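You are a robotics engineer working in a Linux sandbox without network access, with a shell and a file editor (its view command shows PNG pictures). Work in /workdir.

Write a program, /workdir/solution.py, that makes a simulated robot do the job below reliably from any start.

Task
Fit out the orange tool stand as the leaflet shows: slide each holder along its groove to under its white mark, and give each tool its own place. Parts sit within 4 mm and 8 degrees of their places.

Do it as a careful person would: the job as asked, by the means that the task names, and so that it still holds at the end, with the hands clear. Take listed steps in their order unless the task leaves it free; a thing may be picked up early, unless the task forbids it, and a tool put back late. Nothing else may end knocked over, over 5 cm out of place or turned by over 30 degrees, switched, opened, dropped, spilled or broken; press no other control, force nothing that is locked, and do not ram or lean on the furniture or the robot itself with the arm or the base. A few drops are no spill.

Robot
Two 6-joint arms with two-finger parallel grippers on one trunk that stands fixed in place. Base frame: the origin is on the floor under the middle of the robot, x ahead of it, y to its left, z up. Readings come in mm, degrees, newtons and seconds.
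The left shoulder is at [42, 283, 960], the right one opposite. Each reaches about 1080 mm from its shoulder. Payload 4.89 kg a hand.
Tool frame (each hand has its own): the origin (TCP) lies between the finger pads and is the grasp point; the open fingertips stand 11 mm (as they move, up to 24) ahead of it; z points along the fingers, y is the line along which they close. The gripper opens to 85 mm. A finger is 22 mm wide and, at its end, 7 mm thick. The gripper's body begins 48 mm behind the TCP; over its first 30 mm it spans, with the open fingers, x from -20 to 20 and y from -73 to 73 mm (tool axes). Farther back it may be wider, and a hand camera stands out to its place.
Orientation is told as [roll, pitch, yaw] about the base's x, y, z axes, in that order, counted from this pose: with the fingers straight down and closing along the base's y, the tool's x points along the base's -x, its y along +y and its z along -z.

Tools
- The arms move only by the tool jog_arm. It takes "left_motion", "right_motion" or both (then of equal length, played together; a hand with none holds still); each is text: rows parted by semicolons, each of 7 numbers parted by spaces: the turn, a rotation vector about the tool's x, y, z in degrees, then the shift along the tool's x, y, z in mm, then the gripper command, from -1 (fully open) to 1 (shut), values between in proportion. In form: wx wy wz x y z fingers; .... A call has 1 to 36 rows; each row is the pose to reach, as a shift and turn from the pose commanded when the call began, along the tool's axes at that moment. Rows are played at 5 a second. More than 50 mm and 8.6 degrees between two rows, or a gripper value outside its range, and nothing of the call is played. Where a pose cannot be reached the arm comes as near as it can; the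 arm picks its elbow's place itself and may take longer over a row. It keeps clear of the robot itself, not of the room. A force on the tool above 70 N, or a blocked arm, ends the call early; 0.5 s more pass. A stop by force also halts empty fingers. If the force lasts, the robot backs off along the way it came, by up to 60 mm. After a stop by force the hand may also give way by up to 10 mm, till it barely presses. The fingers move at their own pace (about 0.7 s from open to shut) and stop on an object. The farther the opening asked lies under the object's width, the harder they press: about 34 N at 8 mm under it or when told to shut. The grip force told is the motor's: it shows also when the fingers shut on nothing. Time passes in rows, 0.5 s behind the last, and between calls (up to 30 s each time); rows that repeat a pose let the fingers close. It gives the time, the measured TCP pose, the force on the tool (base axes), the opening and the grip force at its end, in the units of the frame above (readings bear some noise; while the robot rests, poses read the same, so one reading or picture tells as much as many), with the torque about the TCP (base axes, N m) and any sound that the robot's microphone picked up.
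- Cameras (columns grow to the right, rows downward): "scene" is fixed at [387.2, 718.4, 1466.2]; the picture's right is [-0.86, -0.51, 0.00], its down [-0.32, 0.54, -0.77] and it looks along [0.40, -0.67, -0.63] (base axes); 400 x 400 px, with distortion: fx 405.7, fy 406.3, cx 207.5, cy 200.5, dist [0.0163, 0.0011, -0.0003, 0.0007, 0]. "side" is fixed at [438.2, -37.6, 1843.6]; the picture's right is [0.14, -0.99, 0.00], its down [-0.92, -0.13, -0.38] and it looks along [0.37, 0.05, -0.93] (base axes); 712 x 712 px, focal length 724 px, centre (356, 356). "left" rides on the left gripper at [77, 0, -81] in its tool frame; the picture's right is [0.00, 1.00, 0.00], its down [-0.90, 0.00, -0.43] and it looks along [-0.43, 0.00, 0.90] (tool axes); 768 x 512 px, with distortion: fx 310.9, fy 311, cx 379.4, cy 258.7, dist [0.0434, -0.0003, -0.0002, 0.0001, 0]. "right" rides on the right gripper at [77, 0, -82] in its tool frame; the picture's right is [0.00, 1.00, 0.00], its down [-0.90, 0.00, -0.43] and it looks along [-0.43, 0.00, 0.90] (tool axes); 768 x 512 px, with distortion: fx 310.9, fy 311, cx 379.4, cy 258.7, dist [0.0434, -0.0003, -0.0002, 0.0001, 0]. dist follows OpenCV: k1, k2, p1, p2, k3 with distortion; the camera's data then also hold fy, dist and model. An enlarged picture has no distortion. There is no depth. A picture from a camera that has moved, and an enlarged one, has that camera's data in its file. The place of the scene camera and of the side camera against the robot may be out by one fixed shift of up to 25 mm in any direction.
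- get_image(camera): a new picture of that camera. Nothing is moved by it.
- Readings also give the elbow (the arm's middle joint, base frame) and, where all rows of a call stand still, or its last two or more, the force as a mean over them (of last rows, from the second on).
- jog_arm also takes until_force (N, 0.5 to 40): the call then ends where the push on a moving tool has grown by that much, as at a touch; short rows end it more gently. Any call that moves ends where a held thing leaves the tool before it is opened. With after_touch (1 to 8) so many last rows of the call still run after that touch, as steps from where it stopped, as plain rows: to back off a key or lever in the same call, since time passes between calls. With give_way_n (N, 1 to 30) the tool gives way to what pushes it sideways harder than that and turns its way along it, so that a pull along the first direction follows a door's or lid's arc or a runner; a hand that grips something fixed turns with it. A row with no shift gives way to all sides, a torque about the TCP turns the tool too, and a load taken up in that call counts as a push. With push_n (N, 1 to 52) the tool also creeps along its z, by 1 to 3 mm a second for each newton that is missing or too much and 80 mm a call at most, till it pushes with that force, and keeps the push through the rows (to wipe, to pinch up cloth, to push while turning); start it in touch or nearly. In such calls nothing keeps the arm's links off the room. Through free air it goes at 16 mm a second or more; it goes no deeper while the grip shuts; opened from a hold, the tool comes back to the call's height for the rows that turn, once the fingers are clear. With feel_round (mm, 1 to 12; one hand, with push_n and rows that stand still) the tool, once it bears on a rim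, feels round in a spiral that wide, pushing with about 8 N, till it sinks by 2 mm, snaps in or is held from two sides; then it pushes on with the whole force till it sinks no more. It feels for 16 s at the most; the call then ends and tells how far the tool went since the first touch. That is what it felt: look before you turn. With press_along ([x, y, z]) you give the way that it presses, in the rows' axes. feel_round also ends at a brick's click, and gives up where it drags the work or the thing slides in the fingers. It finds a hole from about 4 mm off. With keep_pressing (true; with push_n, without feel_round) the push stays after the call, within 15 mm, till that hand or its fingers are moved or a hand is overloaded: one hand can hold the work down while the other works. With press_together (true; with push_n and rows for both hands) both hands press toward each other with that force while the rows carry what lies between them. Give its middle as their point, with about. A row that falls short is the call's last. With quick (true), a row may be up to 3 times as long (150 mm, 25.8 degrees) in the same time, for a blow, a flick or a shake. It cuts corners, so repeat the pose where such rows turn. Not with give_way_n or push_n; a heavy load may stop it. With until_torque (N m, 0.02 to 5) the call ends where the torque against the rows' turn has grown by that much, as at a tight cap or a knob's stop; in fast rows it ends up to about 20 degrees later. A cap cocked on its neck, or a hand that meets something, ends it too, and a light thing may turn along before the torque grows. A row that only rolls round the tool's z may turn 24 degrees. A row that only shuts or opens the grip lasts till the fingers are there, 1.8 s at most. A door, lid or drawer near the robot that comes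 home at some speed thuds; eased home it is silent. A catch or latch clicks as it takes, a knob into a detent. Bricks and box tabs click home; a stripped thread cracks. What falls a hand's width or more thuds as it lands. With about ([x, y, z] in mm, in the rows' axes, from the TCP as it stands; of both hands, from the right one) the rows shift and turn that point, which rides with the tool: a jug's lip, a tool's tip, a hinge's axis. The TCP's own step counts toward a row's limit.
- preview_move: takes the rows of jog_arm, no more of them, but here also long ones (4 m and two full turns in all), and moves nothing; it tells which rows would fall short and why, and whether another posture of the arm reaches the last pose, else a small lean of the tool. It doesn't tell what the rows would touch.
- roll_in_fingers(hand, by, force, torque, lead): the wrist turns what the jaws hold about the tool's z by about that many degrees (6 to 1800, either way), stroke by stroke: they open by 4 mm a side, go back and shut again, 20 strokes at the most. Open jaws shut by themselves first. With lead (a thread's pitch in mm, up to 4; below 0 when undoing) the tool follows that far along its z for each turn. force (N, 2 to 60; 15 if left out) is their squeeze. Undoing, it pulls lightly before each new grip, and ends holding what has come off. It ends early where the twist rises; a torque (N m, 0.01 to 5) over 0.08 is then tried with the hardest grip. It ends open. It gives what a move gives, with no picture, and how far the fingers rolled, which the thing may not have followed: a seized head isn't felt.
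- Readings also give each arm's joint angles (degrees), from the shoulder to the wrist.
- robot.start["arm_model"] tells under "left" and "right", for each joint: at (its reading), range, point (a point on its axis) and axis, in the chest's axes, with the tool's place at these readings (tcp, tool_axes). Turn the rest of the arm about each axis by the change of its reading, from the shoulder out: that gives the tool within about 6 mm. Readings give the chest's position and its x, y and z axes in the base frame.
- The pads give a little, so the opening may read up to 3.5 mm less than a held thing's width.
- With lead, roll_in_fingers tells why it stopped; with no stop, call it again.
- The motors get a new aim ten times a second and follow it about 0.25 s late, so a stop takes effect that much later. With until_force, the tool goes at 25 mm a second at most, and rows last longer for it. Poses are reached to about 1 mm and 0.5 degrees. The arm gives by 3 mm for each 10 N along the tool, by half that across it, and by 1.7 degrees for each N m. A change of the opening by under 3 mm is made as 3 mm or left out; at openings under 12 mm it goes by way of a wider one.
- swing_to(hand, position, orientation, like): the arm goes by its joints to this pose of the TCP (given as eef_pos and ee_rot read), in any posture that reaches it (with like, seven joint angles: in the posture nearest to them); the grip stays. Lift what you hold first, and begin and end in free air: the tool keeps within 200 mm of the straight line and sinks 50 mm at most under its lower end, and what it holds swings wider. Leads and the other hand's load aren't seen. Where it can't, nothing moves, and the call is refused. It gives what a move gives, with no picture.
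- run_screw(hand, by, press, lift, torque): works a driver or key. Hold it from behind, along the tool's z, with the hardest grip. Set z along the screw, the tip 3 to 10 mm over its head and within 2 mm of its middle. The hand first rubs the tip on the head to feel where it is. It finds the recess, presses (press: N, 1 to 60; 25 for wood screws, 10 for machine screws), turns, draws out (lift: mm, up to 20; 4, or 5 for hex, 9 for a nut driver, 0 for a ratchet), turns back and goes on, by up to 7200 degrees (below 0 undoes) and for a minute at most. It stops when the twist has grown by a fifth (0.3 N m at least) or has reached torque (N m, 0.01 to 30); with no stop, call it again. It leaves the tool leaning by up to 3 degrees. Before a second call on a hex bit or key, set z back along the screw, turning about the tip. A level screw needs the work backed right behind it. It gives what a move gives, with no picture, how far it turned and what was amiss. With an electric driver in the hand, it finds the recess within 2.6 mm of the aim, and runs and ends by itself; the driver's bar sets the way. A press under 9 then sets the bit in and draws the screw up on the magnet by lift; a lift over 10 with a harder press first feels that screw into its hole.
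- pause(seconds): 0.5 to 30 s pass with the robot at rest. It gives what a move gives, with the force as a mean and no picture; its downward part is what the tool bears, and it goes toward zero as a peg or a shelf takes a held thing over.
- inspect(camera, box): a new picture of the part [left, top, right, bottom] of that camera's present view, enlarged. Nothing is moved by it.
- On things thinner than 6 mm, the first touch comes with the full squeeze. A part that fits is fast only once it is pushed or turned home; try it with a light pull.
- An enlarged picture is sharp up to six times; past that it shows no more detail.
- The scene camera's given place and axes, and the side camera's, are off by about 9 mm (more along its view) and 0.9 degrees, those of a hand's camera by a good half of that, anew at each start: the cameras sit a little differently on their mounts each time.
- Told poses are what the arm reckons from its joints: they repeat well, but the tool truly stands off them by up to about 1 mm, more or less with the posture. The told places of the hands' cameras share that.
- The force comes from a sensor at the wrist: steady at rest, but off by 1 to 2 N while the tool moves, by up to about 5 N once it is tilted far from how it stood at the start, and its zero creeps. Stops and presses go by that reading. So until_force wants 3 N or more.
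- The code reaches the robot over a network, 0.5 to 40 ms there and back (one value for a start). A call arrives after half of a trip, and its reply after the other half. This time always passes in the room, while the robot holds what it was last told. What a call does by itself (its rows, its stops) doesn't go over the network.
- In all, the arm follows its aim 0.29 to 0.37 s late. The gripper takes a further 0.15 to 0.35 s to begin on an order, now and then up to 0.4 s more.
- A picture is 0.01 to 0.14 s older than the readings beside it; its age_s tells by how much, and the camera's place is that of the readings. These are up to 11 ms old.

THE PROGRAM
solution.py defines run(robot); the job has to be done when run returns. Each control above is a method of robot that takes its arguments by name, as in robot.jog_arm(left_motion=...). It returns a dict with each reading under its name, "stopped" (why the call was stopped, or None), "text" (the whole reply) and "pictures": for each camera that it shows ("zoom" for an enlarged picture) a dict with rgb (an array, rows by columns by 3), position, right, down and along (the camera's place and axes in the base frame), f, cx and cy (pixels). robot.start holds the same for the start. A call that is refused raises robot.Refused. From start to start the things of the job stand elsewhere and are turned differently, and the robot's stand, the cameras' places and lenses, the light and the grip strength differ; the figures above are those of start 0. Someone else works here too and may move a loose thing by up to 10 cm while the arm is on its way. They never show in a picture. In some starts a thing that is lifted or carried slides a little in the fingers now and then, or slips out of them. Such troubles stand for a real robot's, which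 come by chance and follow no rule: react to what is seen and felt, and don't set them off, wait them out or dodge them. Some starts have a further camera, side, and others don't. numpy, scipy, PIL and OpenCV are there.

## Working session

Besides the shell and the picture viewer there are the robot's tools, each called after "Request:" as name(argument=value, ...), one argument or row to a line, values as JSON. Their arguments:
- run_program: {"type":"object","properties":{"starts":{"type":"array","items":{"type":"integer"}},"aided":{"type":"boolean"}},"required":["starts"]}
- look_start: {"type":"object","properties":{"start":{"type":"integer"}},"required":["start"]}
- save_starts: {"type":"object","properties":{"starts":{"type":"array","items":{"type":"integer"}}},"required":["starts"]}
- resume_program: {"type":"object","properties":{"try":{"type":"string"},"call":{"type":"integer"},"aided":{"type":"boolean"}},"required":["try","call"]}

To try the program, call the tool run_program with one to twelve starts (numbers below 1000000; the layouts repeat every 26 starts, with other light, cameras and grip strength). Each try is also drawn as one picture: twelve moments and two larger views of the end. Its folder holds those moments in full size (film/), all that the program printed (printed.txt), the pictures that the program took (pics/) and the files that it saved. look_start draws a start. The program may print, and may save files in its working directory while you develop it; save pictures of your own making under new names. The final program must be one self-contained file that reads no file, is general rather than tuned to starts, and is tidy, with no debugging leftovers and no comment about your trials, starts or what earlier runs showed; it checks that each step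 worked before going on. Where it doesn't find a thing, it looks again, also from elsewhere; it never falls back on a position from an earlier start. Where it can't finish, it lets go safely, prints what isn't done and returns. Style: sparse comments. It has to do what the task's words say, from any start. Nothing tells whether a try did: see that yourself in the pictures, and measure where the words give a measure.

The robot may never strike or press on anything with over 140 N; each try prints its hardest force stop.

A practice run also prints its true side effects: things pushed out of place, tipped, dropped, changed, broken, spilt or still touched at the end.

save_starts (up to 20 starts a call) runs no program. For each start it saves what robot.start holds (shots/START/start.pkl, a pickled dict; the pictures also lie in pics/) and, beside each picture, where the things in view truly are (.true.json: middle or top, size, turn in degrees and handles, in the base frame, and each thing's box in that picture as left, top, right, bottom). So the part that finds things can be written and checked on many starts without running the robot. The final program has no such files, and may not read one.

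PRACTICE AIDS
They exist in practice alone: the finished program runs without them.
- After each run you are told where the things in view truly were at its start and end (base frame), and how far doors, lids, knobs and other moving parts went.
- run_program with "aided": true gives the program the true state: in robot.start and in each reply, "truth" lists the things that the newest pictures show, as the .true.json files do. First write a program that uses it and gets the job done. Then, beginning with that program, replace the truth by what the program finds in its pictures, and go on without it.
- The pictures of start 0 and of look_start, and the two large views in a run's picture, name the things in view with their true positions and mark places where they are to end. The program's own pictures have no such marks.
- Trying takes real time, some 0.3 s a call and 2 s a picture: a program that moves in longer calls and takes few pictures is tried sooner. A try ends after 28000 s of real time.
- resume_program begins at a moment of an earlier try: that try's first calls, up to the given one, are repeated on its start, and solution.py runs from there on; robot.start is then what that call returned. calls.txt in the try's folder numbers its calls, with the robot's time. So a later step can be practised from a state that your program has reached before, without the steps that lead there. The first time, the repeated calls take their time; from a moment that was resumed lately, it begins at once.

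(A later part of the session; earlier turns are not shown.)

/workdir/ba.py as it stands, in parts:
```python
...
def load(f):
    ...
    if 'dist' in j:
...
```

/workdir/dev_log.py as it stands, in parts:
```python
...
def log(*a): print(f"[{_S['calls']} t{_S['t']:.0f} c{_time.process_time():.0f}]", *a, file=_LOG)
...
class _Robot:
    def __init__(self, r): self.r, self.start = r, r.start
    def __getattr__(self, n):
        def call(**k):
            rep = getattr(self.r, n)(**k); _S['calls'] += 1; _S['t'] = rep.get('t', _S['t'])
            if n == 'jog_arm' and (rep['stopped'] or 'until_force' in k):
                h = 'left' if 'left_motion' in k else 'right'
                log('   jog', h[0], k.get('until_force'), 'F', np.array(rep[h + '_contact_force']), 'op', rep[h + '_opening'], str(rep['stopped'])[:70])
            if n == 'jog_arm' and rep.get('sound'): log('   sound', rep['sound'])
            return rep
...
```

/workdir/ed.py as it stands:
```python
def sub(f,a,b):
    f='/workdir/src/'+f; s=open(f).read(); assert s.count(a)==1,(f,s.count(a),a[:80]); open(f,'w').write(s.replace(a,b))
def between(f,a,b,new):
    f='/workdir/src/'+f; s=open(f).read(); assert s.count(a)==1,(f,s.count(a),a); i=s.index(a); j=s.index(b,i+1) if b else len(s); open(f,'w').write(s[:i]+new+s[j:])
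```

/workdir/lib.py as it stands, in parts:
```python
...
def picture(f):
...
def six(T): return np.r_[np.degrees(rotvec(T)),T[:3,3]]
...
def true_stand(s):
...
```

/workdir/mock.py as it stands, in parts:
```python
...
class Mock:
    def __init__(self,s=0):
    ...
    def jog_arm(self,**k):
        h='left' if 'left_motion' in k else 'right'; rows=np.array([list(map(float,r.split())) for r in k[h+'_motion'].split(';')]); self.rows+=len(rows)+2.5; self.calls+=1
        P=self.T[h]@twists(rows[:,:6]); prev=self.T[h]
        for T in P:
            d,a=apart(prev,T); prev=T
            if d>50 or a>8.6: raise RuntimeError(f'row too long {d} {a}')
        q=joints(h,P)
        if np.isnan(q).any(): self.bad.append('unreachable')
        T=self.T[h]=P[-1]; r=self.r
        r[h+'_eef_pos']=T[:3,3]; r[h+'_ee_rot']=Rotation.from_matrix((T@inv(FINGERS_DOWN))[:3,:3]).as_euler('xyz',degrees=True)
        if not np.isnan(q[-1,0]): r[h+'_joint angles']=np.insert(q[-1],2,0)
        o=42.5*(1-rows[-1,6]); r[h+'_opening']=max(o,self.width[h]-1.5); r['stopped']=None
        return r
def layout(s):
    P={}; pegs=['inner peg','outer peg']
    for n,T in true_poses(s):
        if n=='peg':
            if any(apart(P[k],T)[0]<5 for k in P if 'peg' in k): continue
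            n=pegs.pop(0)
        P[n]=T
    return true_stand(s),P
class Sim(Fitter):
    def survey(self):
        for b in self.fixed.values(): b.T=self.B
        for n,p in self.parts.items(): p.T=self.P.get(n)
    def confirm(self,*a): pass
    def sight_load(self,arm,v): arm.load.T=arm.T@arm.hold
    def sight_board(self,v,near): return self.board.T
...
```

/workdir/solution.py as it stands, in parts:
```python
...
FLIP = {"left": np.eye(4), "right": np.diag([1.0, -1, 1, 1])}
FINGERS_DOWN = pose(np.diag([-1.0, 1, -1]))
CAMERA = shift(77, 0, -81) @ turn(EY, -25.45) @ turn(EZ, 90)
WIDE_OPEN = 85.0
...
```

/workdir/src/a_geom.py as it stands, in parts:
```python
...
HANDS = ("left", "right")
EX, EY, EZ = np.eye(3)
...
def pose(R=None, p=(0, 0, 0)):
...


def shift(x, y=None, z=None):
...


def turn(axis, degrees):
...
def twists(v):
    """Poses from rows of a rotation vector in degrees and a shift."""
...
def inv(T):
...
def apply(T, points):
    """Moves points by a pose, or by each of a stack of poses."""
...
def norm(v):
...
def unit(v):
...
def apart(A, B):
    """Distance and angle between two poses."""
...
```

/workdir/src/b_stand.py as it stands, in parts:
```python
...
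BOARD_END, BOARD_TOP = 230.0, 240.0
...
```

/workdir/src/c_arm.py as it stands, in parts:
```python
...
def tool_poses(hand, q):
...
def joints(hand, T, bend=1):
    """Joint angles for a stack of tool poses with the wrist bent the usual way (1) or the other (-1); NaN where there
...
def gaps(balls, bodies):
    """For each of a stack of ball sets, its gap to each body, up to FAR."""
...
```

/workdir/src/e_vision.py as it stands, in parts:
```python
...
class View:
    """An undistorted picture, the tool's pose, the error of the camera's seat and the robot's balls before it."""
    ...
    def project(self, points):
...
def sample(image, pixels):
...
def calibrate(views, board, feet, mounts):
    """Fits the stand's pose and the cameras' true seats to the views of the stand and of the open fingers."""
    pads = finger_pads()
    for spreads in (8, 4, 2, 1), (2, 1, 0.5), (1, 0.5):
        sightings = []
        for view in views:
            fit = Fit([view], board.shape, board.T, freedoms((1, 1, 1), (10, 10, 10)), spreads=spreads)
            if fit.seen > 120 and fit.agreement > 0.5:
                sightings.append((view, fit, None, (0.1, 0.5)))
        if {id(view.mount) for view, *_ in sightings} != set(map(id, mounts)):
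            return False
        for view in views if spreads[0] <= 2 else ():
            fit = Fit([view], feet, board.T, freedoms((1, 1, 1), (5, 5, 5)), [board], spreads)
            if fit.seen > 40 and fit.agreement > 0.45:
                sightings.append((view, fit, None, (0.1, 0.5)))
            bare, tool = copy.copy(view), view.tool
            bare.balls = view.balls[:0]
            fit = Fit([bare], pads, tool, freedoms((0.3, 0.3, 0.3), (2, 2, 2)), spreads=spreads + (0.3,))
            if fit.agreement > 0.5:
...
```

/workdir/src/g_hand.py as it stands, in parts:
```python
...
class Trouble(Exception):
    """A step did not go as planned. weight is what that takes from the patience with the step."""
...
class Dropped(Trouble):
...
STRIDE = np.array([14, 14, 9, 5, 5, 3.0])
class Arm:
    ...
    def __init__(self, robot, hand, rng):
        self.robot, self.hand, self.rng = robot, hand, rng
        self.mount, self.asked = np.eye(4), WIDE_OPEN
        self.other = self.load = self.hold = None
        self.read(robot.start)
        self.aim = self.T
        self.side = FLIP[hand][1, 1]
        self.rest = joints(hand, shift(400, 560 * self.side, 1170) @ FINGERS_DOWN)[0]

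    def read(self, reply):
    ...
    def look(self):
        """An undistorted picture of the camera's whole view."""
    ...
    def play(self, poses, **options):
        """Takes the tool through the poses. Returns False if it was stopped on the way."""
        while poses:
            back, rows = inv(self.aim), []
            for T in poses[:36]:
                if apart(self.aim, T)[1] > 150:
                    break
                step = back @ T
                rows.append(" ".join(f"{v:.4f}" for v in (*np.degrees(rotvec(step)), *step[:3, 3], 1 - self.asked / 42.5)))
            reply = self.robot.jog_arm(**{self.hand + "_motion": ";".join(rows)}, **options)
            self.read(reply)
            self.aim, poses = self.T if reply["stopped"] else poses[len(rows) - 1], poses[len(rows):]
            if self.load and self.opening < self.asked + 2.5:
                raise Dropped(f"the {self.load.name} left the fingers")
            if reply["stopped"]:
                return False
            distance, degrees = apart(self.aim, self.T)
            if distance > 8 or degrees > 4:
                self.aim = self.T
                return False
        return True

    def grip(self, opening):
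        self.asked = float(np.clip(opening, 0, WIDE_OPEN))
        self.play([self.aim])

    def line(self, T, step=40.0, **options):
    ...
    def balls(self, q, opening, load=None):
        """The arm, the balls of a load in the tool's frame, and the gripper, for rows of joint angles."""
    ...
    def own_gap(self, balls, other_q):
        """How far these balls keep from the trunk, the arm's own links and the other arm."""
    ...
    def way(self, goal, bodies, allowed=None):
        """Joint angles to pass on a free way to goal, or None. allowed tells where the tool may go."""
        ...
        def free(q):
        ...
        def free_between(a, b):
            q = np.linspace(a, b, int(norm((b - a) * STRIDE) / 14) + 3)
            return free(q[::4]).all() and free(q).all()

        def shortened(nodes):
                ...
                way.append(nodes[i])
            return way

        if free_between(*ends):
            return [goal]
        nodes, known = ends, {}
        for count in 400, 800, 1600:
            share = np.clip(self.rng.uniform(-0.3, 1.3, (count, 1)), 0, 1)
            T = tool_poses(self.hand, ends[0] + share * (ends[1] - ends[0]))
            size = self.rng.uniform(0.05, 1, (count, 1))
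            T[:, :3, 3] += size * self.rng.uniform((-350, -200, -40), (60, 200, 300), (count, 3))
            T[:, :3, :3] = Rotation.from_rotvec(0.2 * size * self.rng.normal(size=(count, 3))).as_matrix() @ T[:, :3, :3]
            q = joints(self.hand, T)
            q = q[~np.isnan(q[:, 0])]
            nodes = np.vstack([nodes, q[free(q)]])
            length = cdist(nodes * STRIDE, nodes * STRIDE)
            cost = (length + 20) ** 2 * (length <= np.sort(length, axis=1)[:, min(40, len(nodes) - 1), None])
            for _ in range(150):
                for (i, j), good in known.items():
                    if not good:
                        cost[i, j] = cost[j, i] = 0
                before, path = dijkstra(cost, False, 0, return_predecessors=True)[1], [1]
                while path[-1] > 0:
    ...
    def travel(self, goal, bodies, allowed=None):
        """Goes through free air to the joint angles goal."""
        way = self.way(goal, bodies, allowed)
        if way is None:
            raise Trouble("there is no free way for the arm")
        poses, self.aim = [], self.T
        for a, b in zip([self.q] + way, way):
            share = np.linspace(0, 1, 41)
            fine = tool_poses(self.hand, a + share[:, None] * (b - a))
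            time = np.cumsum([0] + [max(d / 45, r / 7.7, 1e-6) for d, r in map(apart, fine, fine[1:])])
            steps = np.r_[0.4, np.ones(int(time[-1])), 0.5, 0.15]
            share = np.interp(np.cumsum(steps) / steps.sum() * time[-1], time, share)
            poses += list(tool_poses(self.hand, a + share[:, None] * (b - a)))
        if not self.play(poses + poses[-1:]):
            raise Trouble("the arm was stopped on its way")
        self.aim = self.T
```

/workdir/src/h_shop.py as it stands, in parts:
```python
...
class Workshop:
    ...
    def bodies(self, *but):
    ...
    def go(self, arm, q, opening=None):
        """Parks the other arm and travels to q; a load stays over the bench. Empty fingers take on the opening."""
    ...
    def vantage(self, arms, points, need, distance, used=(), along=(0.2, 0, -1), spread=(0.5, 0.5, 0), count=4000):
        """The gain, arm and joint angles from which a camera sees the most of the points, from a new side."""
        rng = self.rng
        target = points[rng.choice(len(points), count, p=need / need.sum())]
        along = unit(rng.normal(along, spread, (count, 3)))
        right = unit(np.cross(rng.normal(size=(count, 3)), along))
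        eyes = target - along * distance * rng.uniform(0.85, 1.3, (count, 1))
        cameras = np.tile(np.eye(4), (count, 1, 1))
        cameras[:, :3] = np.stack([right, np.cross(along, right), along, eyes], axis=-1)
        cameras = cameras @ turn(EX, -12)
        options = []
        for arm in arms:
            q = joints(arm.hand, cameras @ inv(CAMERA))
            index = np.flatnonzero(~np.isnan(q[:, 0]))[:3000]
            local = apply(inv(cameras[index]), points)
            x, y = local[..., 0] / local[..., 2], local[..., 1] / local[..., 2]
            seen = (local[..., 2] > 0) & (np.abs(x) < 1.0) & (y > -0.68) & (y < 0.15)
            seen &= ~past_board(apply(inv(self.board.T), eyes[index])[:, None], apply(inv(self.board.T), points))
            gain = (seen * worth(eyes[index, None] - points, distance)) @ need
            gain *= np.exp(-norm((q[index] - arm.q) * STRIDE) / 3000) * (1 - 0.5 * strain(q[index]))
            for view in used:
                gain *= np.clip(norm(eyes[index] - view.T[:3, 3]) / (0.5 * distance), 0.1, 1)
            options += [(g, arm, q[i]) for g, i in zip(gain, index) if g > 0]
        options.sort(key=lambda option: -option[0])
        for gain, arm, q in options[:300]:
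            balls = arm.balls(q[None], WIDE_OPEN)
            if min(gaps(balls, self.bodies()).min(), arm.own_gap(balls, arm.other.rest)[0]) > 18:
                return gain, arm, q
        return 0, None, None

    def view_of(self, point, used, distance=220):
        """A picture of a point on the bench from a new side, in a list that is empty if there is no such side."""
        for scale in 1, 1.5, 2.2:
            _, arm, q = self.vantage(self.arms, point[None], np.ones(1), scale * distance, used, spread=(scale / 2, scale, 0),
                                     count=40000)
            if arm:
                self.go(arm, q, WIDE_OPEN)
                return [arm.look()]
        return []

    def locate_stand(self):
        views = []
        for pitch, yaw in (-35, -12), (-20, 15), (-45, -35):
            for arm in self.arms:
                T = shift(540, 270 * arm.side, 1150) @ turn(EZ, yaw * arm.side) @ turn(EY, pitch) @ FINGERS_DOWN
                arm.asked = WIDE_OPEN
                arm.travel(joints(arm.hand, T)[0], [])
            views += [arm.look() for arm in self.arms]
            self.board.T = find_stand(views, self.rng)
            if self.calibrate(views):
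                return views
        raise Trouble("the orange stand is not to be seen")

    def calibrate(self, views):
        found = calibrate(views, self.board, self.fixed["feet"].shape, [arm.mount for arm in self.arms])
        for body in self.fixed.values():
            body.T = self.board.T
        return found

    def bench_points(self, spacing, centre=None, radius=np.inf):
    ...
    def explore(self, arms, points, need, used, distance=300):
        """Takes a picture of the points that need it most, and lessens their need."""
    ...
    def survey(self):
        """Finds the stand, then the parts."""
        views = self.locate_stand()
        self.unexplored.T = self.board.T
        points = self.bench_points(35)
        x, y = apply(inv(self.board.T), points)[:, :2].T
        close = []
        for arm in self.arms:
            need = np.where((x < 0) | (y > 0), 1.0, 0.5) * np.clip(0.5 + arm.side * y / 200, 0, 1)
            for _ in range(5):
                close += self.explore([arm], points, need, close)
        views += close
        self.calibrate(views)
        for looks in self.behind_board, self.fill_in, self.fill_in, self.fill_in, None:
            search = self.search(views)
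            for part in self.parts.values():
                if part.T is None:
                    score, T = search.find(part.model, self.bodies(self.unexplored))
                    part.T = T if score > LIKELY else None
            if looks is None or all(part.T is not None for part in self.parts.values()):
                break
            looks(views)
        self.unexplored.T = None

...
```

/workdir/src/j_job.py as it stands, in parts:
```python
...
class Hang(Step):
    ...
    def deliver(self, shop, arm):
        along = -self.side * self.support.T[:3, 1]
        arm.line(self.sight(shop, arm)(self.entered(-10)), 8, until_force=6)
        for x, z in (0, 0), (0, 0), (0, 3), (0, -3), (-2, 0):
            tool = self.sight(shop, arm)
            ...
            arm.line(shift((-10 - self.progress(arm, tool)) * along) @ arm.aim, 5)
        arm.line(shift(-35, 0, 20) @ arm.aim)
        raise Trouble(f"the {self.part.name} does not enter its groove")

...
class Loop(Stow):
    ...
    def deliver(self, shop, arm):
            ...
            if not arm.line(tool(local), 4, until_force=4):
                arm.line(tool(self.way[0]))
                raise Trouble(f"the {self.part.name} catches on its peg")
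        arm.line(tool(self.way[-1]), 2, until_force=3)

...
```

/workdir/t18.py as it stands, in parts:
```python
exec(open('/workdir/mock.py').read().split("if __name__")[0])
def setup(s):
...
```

```bash
cd /workdir; python3 - <<'E'
from ed import *
sub('g_hand.py','''        self.side = FLIP[hand][1, 1]
        self.rest = joints(hand, shift(400, 560 * self.side, 1170) @ FINGERS_DOWN)[0]
''','''        self.side, self.rest = FLIP[hand][1, 1], self.q
''')
between('g_hand.py','''            self.read(reply)
            self.aim, poses =''','    def grip(self','''            if not self.arrived(reply, poses[len(rows) - 1]):
                return False
            poses = poses[len(rows):]
        return True

    def arrived(self, reply, T):
        self.read(reply)
        distance, degrees = apart(T, self.T)
        there = not reply["stopped"] and distance < 8 and degrees < 4
        self.aim = T if there else self.T
        if self.load and self.opening < self.asked + 2.5:
            raise Dropped(f"the {self.load.name} left the fingers")
        return there

    def unbend(self, q):
        """Swings by the joints to q, which lies just past the straight wrist that the tool's poses cannot lead through."""
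        T = tool_poses(self.hand, q)[0]
        turns = Rotation.from_matrix((T @ inv(FINGERS_DOWN))[:3, :3]).as_euler("xyz", degrees=True)
        try:
            return self.arrived(self.robot.swing_to(hand=self.hand, position=T[:3, 3].tolist(), orientation=turns.tolist(),
                                                    like=np.insert(q, 2, 0).tolist()), T)
        except self.robot.Refused:
            return False

''')
sub('g_hand.py','''            q = np.linspace(a, b, int(norm((b - a) * STRIDE) / 14) + 3)
            return free(q[::4]).all() and free(q).all()
''','''            q, change = np.linspace(a, b, int(norm((b - a) * STRIDE) / 14) + 3), np.abs(b - a)
            return (a[4] * b[4] > 0 or change[4] > 0.6 * change.max()) and free(q[::4]).all() and free(q).all()
''')
sub('g_hand.py','''            T = tool_poses(self.hand, ends[0] + share * (ends[1] - ends[0]))
            size = self.rng.uniform(0.05, 1, (count, 1))
''','''            q, size = ends[0] + share * (ends[1] - ends[0]), self.rng.uniform(0.05, 1, (count, 1))
            T = tool_poses(self.hand, q)
''')
sub('g_hand.py','''            q = joints(self.hand, T)
            q = q[~np.isnan(q[:, 0])]
''','''            q = joints(self.hand, T, np.sign(q[:, 4]))
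            q = q[~np.isnan(q[:, 0])]
''')
between('g_hand.py','''        poses, self.aim = [], self.T
        for a, b in zip([self.q] + way, way):''',None,'''        nodes = [self.q]
        for a, b in zip([self.q] + way, way):
            if a[4] * b[4] < 0:
                before, after = (a + (b - a) * (a[4] - side * LEAST_BEND * np.sign(a[4])) / (a[4] - b[4]) for side in (1, -1))
                if not (self.follow(nodes + [before]) and self.unbend(after)):
                    raise Trouble("the wrist did not swing over")
                nodes = [self.q]
            nodes.append(b)
        if not self.follow(nodes):
            raise Trouble("the arm was stopped on its way")
        self.aim = self.T

    def follow(self, nodes):
        """Takes the joints straight from node to node, slowing down at each."""
        poses, self.aim = [], self.T
        for a, b in zip(nodes, nodes[1:]):
            share = np.linspace(0, 1, 41)
            fine = tool_poses(self.hand, a + share[:, None] * (b - a))
            least = np.abs(b - a).max() / 400 + 1e-6
            time = np.cumsum([0] + [max(d / 45, r / 7.7, least) for d, r in map(apart, fine, fine[1:])])
            steps = np.r_[0.4, np.ones(int(time[-1])), 0.5, 0.15]
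            share = np.interp(np.cumsum(steps) / steps.sum() * time[-1], time, share)
            poses += list(tool_poses(self.hand, a + share[:, None] * (b - a)))
        return self.play(poses + poses[-1:])
''')
E
python3 - <<'E'
import pickle,numpy as np
for s in range(26):
    st=pickle.load(open(f'/workdir/shots/{s}/start.pkl','rb'))
    p=st['pictures']['scene']
    print(s,np.int32(st['left_eef_pos']),np.int32(st['right_eef_pos']),list(st['pictures']),np.int32(p['position']),p['rgb'].shape)
print(p.keys())
E
```

```text
0 [ 513  226 1194] [ 455 -134 1191] ['scene', 'right', 'left', 'side'] [ 387  718 1466] (400, 400, 3)
1 [ 508  237 1156] [ 581 -156 1115] ['scene', 'right', 'left', 'side'] [ 616 -523 1674] (400, 400, 3)
2 [ 589  354 1102] [ 531 -176 1154] ['scene', 'right', 'left', 'side'] [ 674  713 1597] (400, 400, 3)
3 [ 516  291 1137] [ 509 -233 1121] ['scene', 'right', 'left', 'side'] [ 667  641 1620] (400, 400, 3)
4 [ 457  386 1136] [ 388  -26 1187] ['scene', 'right', 'left', 'side'] [ 679 -482 1624] (400, 400, 3)
5 [ 511  320 1186] [ 459 -118 1174] ['scene', 'right', 'left', 'side'] [ 548  655 1724] (400, 400, 3)
6 [ 480  288 1131] [ 538 -157 1172] ['scene', 'right', 'left', 'side'] [ 410  995 1666] (400, 400, 3)
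7 [ 484  283 1160] [ 522 -203 1158] ['scene', 'right', 'left', 'side'] [ 443  703 1583] (400, 400, 3)
8 [ 583  214 1148] [ 526 -192 1129] ['scene', 'right', 'left', 'side'] [ 654 -600 1681] (400, 400, 3)
9 [ 523  202 1197] [ 537 -160 1102] ['scene', 'right', 'left', 'side'] [ 284 1010 1583] (400, 400, 3)
10 [ 613  230 1096] [ 588 -290 1142] ['scene', 'right', 'left', 'side'] [ 431 -694 1468] (400, 400, 3)
11 [ 546  263 1170] [ 559 -207 1100] ['scene', 'right', 'left', 'side'] [ 579 -580 1754] (400, 400, 3)
12 [ 572  350 1129] [ 467  -80 1171] ['scene', 'right', 'left', 'side'] [ 634  724 1522] (400, 400, 3)
13 [ 492  266 1177] [ 588 -251 1134] ['scene', 'right', 'left', 'side'] [ 530  836 1841] (400, 400, 3)
14 [ 497  257 1100] [ 533 -271 1161] ['scene', 'right', 'left', 'side'] [ 508  918 1715] (400, 400, 3)
15 [ 469   71 1135] [ 575 -412 1128] ['scene', 'right', 'left', 'side'] [1376  186 1434] (400, 400, 3)
16 [ 590  257 1166] [ 458 -120 1197] ['scene', 'right', 'left', 'side'] [ 573  755 1508] (400, 400, 3)
17 [ 455  132 1197] [ 522 -312 1144] ['scene', 'right', 'left', 'side'] [ 663  559 1573] (400, 400, 3)
18 [ 552  479 1194] [ 472  -42 1177] ['scene', 'right', 'left', 'side'] [ 958  955 1937] (400, 400, 3)
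19 [ 526  193 1146] [ 581 -262 1102] ['scene', 'right', 'left', 'side'] [ 631  611 1657] (400, 400, 3)
20 [ 541  352 1144] [ 537 -159 1117] ['scene', 'right', 'left', 'side'] [  511 -1010  1591] (400, 400, 3)
21 [ 563  202 1109] [ 574 -323 1169] ['scene', 'right', 'left', 'side'] [ 555  655 1415] (400, 400, 3)
22 [ 571  200 1131] [ 629 -371 1116] ['scene', 'right', 'left', 'side'] [ 418  954 1721] (400, 400, 3)
23 [ 628  349 1118] [ 544 -134 1162] ['scene', 'right', 'left', 'side'] [ 686  575 1699] (400, 400, 3)
24 [ 385  -48 1196] [ 468 -526 1106] ['scene', 'right', 'left', 'side'] [ 735  316 1602] (400, 400, 3)
25 [ 382  -68 1169] [ 380 -520 1185] ['scene', 'right', 'left', 'side'] [1458 -250 1460] (400, 400, 3)
dict_keys(['position', 'right', 'down', 'along', 'f', 'cx', 'cy', 'fy', 'dist', 'model', 'age_s', 'rgb'])
```

```bash
cd /workdir; python3 - <<'E'
from ed import *
between('e_vision.py','def find_stand(views, rng):','def finger_pads','''def fixed_view(picture):
    camera = pose(np.transpose([picture[axis] for axis in ("right", "down", "along")]), picture["position"])
    return View(picture, camera @ inv(CAMERA), np.eye(4), np.zeros((0, 4)))


def find_stand(views, rng):
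    """The stand's rough pose, where its face covers the most orange and its surroundings the least, or None."""
    y, z = np.meshgrid(np.arange(-242, 243, 22.0), [-12, 15, 35, 70, 110, 150, 190, 230, 255])
    points = np.c_[0 * y.ravel(), y.ravel(), z.ravel()]
    sign = np.where((np.abs(points[:, 1]) < BOARD_END) & (points[:, 2] > 0) & (points[:, 2] < BOARD_TOP), 1.0, -2.0)
    masks = []
    for view in views:
        r, g, b = cv2.split(cv2.GaussianBlur(view.rgb.astype(np.float32), (0, 0), 1) + 4)
        mask = ((r > 1.5 * g) & (r > 3.6 * b) & (g > 1.4 * b) & (r > 60)).astype(np.float32)
        masks.append(cv2.GaussianBlur(np.pad(mask[1:-1, 1:-1], 1), (0, 0), 2))
    trials = rng.uniform((450, -700, 690, -120), (1150, 700, 790, 120), (20000, 4))
    for _ in range(40):
        T = twists(np.c_[np.zeros((len(trials), 2)), trials[:, [3, 0, 1, 2]]])
        score = sum(sample(mask, view.project(apply(T, points))) @ sign * (apply(inv(T), [view.T[:3, 3]])[:, 0, 0] < 0)
                    for view, mask in zip(views, masks))
        best = trials[np.argsort(-score)[:60]]
        a, b, c = best[rng.integers(60, size=(3, 600))]
        trials = np.vstack([best, a + rng.random((600, 1)) * (b - c) + rng.normal(size=(600, 4)) * (2, 2, 1, 0.4)])
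    return T[np.argmax(score)] if score.max() > 50 else None


''')
E
cat > t19.py <<'E'
exec(open('/workdir/lib.py').read())
rng=np.random.default_rng(0); out=[]
for s in sorted(map(int,os.listdir('shots'))):
    st=pickle.load(open(f'shots/{s}/start.pkl','rb')); B=true_stand(s); row=[]
    for names in (['scene'],[n for n in st['pictures'] if n not in HANDS]):
        t=time.time(); T=find_stand([fixed_view(st['pictures'][n]) for n in names],rng)
        row.append('None' if T is None else str(np.int32(six(inv(B)@T)[2:].round())))
    out.append(f"{s}{'s' if 'side' in st['pictures'] else ''}: "+' '.join(row))
print('\n'.join(' | '.join(x.ljust(44) for x in out[i:i+3]) for i in range(0,len(out),3)),time.time()-t)
E
python3 t19.py
```

```text
0s: [  1  24 -28   7] [  0 -15   2  44]      | 1s: [ 1  1 -3  2] [ 0  4 -9 -2]              | 2s: None [  0  -8  10 -14]                  
3s: [  0  -4 -22 -17] [  0  -6 -15  -3]      | 4s: None [  0  -9 -10   0]                   | 5s: [  0 -21 -21  34] [  0 -17 -25  26]     
6s: [  0   0  10 -15] [  0   5   7 -22]      | 7s: [-1 -9 13  8] [-1  3  0 -9]              | 8s: [   4   33   63 -115] [ 0  3 -5  9]     
9s: [  0  32 -26   5] [ 0  0 21 40]          | 10s: [ 1 -3 12 -8] [  0  26  37 -45]         | 11s: [  3  21  36 -74] [ 0 20 -6 -9]        
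12s: [ -1  30 -26  -8] [ -1  27 -20  -3]     | 13s: [  1  19 -23   8] [  0 -10  14  64]     | 14s: [0 3 5 9] [  0  16   2 -15]            
15s: [-1  8 -7  3] [ 0  6 11  7]             | 16s: [ 0  7 -5  5] [ 0  1  5 16]             | 17s: [  -2   84 -238 -267] [ 0 10 -1  9]    
18s: [ 0  9 -1  3] [  0  25 -13 -30]         | 19s: [  -1  115 -157 -264] [  0  18  -9 -17] | 20s: [  1 -13  32  24] [  0 -16   9  31]    
21s: [  0  11 -30  -8] [  0  17 -12 -17]     | 22s: [ -1  24 -36 -14] [ -1   9 -11  11]     | 23s: [   0  119 -121 -301] [  0  21  -2 -23]
24s: [ 1 -2 -9  3] [  0 -28  16  33]         | 25s: [   0   83 -203 -163] [  0   9 -11 -10] | 26s: [  0  26 -10 -16] [ 0 16 15  6]        
27s: [ 0 -8 -7  7] [  0   1   6 -14]         | 31s: [ 0 19 24 -3] [  0  10  15 -27]         | 39s: [  0 -24 -14  13] [  0   0  -6 -29]    
40s: [  0  -5 -10   0] [ 0 -8  3  6]         | 41s: [ 0 28 24 -9] [  0 -13  27  40]         | 42s: [ 1 28  3 -2] [ 0 10 16 25]            
43s: [  1  11 -36   4] [  1   6 -26  11]     | 44s: [  0  22 -49  -1] [  0  11 -23  23]     | 45s: [ -1  -1 -57 -61] [  0 -15 -18  13]    
46s: [   1   54  166 -149] [   0   45   90 -126] | 47s: [ -1  25 -27  -4] [ 0  6 11 20]         | 48s: [  0  28 -36 -42] [  0  25   6 -30]    
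49s: [  -1   88 -194 -211] [ 0  8 -8  8]     | 50s: [  0 -27  -1  11] [  0  -5   7 -23]     | 51s: [  0  11 -27   0] [ 1 -5  0 30]        
53s: [   1  179  311 -482] [  0  22  18 -31] | 57s: [   0  190 -324 -466] [  0  -4  -3 -13] | 66s: [ 0 12 38  1] [ 0  3 14 19]            
67s: [  0  52 -23 -10] [ 0 -3 11 41]         | 68s: None [  0  -5  -3 -11]                  | 70s: [  1  14 -18 -21] [  0  24 -48 -42]    
71s: [   1  159 -268 -402] [  1  30 -13 -11] | 72s: None [   0   86 -187 -329]              | 74s: [   0  134  403 -459] [ 0 -8 -5 40]    
75s: [  0  20 -12   1] [ 0  3 -3 20]         | 76s: [  0  20 -26 -20] [  0  29 -27 -34]     | 77s: [ -1 -10 -18  16] [  0  39 -10 -20]    
83s: [  0  -4  39 -34] [  0 -18  -7   4]     1.0168523788452148
```

```bash
cd /workdir; cat > t20.py <<'E'
exec(open('/workdir/lib.py').read())
y,z=np.meshgrid(np.arange(-200,201,25.),[25,90,165,228]); P=np.c_[0*y.ravel(),y.ravel(),z.ravel()]
Q=np.c_[np.random.uniform(-270,-20,200),np.random.uniform(-400,400,200),np.zeros(200)]
R=[]
for s in sorted(map(int,os.listdir('shots'))):
    st=pickle.load(open(f'shots/{s}/start.pkl','rb')); B=true_stand(s)
    for n in ('scene','side'):
        v=fixed_view(st['pictures'][n]); im=cv2.GaussianBlur(v.rgb.astype(np.float32),(0,0),1)+4
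        c=np.median(sample(im,v.project(apply(B,P))),axis=0); d=np.median(sample(im,v.project(apply(B,Q))),axis=0)
        R.append([s,n=='side',c[0],c[0]/c[1],c[0]/c[2],c[1]/c[2],d[0],d[0]/d[1],d[0]/d[2],d[1]/d[2]])
R=np.array(R); print(np.percentile(R[:,2:],[0,2,10,50,90,98,100],axis=0))
print(R[np.isin(R[:,0],[2,4,68,72,46,17,19])])
E
python3 t20.py
```

```text
[[ 73.03   1.19   1.68   1.19 101.74   1.01   1.3    1.2 ]
 [121.05   1.37   1.79   1.34 109.58   1.09   1.39   1.27]
 [128.18   1.53   2.16   1.42 114.4    1.12   1.46   1.31]
 [152.28   1.77   3.2    1.83 131.19   1.17   1.59   1.36]
 [176.17   2.11   5.5    2.68 157.52   1.22   1.74   1.44]
 [185.06   2.21  12.49   5.58 169.54   1.28   1.89   1.5 ]
 [215.09   2.39  15.45   7.01 191.61   1.3    1.94   1.52]]
[[  2.     0.   129.29   1.64   2.54   1.55 110.44   1.15   1.56   1.35]
 [  2.     1.   131.01   1.57   2.12   1.35 111.43   1.16   1.56   1.34]
 [  4.     0.   143.89   1.69   2.81   1.66 120.85   1.14   1.56   1.37]
 [  4.     1.   153.74   1.87   2.98   1.59 133.49   1.21   1.64   1.36]
 [ 17.     0.   162.25   1.98   4.3    2.18 127.31   1.2    1.72   1.43]
 [ 17.     1.   160.29   1.56   2.25   1.44 157.49   1.16   1.66   1.43]
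 [ 19.     0.   143.44   1.65   3.07   1.87 118.7    1.11   1.49   1.34]
 [ 19.     1.   125.32   1.48   2.02   1.37 111.47   1.11   1.5    1.35]
 [ 46.     0.   134.96   1.61   2.5    1.55 109.4    1.11   1.47   1.32]
 [ 46.     1.   142.34   1.59   2.34   1.47 121.22   1.12   1.47   1.32]
 [ 68.     0.   182.32   1.69   2.78   1.65 140.12   1.26   1.74   1.38]
 [ 68.     1.   171.64   1.77   2.79   1.58 137.82   1.18   1.63   1.38]
 [ 72.     0.    73.03   1.19   1.7    1.43 127.91   1.2    1.7    1.42]
 [ 72.     1.   146.81   1.55   2.28   1.47 131.58   1.12   1.6    1.43]]
```

```bash
cd /workdir; python3 - <<'E'
from ed import *
sub('e_vision.py','mask = ((r > 1.5 * g) & (r > 3.6 * b) & (g > 1.4 * b) & (r > 60)).astype(np.float32)','mask = ((r > 1.42 * g) & (g > 1.3 * b) & (r > 60)).astype(np.float32)')
sub('e_vision.py','''    trials = rng.uniform((450, -700, 690, -120), (1150, 700, 790, 120), (20000, 4))
''','''    low, high = (450, -700, 715, -120), (1150, 700, 765, 120)
    trials = rng.uniform(low, high, (20000, 4))
''')
sub('e_vision.py','''        trials = np.vstack([best, a + rng.random((600, 1)) * (b - c) + rng.normal(size=(600, 4)) * (2, 2, 1, 0.4)])
''','''        trials = np.vstack([best, a + rng.random((600, 1)) * (b - c) + rng.normal(size=(600, 4)) * (2, 2, 1, 0.4)]).clip(low, high)
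''')
sub('e_vision.py','''        if {id(view.mount) for view, *_ in sightings} != set(map(id, mounts)):
''','''        if not sightings:
''')
between('h_shop.py','    def view_of(self','    def calibrate(self','''    def view_of(self, points, used, distance=220, arms=None, along=(0.2, 0, -1), spread=(0.5, 1, 0)):
        """A picture of the points from a new side, in a list that is empty if there is no such side."""
        points = np.atleast_2d(points)
        for scale in 1, 1.5, 2.2:
            _, arm, q = self.vantage(arms or self.arms, points, np.ones(len(points)), scale * distance, used, along,
                                     scale * np.array(spread), 40000 // len(points))
            if arm:
                self.go(arm, q, WIDE_OPEN)
                return [arm.look()]
        return []

    def locate_stand(self):
        """Looks round from where the hands start, then has each of them look at the stand's face."""
        fixed = [fixed_view(picture) for name, picture in self.left.robot.start["pictures"].items() if name not in HANDS]
        homes, views = [shift(arm.T[:3, 3]) for arm in self.arms], []
        for yaw, pitch in (0, -35), (-40, -35), (40, -35), (-70, -20), (0, -15):
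            for arm, home in zip(self.arms, homes):
                q = joints(arm.hand, home @ turn(EZ, yaw) @ turn(EY, pitch) @ FINGERS_DOWN)
                if arm.own_gap(arm.balls(q, WIDE_OPEN), arm.other.q)[0] > 0:
                    arm.travel(q[0], [])
                    views.append(arm.look())
            self.board.T = find_stand(fixed + views, self.rng)
            if self.board.T is not None and self.calibrate(views):
                break
        else:
            raise Trouble("the orange stand is not to be seen")
        self.unexplored.T = self.board.T
        for arm in self.arms:
            rests = joints(arm.hand, [shift(400, y * arm.side, z) @ FINGERS_DOWN for y in (560, 480, 400) for z in (1170, 1260)])
            arm.rest = rests[np.argmax(gaps(arm.balls(rests, WIDE_OPEN) + (0, 0, 0, 25), self.bodies()).min(axis=1))]
        face = apply(self.board.T, [(-10, y, z) for y in (-BOARD_END, 0, BOARD_END) for z in (0, BOARD_TOP)])
        for arm in self.arms:
            views += self.view_of(face, (), 400, [arm], (1, 0, -0.8), (0, 0.5, 0.1))
        self.calibrate(views)
        return views

''')
sub('h_shop.py','''        along = unit(rng.normal(along, spread, (count, 3)))
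''','''        along = unit(rng.normal(along, spread, (count, 3))) @ self.board.T[:3, :3].T
''')
sub('h_shop.py','''        self.unexplored.T = self.board.T
        points = self.bench_points(35)
        x, y = apply(inv(self.board.T), points)[:, :2].T
        close = []
        for arm in self.arms:
            need = np.where((x < 0) | (y > 0), 1.0, 0.5) * np.clip(0.5 + arm.side * y / 200, 0, 1)
            for _ in range(5):
                close += self.explore([arm], points, need, close)
''','''        points = self.bench_points(35)
        x, y = apply(inv(self.board.T), points)[:, :2].T
        need, close = np.where((x < 0) | (y > 0), 1.0, 0.5), []
        for _ in range(10):
            close += self.explore(self.arms, points, need, close)
''')
sub('j_job.py','''        arm.line(shift(-35, 0, 20) @ arm.aim)
''','''        arm.line(tool(self.way[0]))
''')
E
python3 - <<'E'
import re
s=open('/workdir/dev_log.py').read()
s=s.replace("def __init__(self, r): self.r, self.start = r, r.start","def __init__(self, r): self.r, self.start, self.Refused = r, r.start, r.Refused")
s=s.replace("            if n == 'jog_arm' and rep.get('sound')","            if n == 'swing_to': log('   swing', np.array(k['like']), np.array(rep[k['hand'] + '_joint angles']) - k['like'], rep['stopped'])\n            if n == 'jog_arm' and rep.get('sound')")
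open('/workdir/dev_log.py','w').write(s)
s=open('/workdir/mock.py').read()
s=s.replace("""        q=joints(h,P)
""","""        q=joints(h,P,np.sign(self.r[h+'_joint angles'][5]))
        if np.isnan(q).any():
            global LEAST_BEND; LEAST_BEND-=1; q=joints(h,P,np.sign(self.r[h+'_joint angles'][5])); LEAST_BEND+=1
""")
s=s.replace("def layout(s):","""    class Refused(Exception): pass
    def swing_to(self,hand,position,orientation,like):
        r=self.r; self.calls+=1; self.rows+=10; self.swings=getattr(self,'swings',0)+1
        r[hand+'_eef_pos'],r[hand+'_ee_rot'],r[hand+'_joint angles']=position,orientation,like; self.T[hand]=tool_poses(hand,np.delete(like,2))[0]; r['stopped']=None; return r
def layout(s):""")
s=s.replace("""        for n,p in self.parts.items(): p.T=self.P.get(n)
""","""        for n,p in self.parts.items(): p.T=self.P.get(n)
        self.choose_rests()
""")
open('/workdir/mock.py','w').write(s)
from ed import *
sub('h_shop.py','''        for arm in self.arms:
            rests = joints(arm.hand, [shift(400, y * arm.side, z) @ FINGERS_DOWN for y in (560, 480, 400) for z in (1170, 1260)])
            arm.rest = rests[np.argmax(gaps(arm.balls(rests, WIDE_OPEN) + (0, 0, 0, 25), self.bodies()).min(axis=1))]
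''','''        self.choose_rests()
''')
sub('h_shop.py','''    def calibrate(self, views):''','''    def choose_rests(self):
        for arm in self.arms:
            rests = joints(arm.hand, [shift(400, y * arm.side, z) @ FINGERS_DOWN for y in (560, 480, 400) for z in (1170, 1260)])
            arm.rest = rests[np.argmax(gaps(arm.balls(rests, WIDE_OPEN) + (0, 0, 0, 25), self.bodies()).min(axis=1))]

    def calibrate(self, views):''')
E
sed -i 's/^print.*//' t19.py; cat >> t19.py <<'E'
print('\n'.join(x for x in out if 'None' in x or max(abs(int(v)) for v in x.split(':')[1].replace('[',' ').replace(']',' ').split())>45))
E
python3 t19.py; cat dev_x.py
```

```text
72s: None [ 0 10 11 -8]
def _fit_out(self):
    self.survey()
    p = self.parts['silver centre']
    if p.T is None: self.seek(p)
    print(p.middle)
Fitter.fit_out = _fit_out
```

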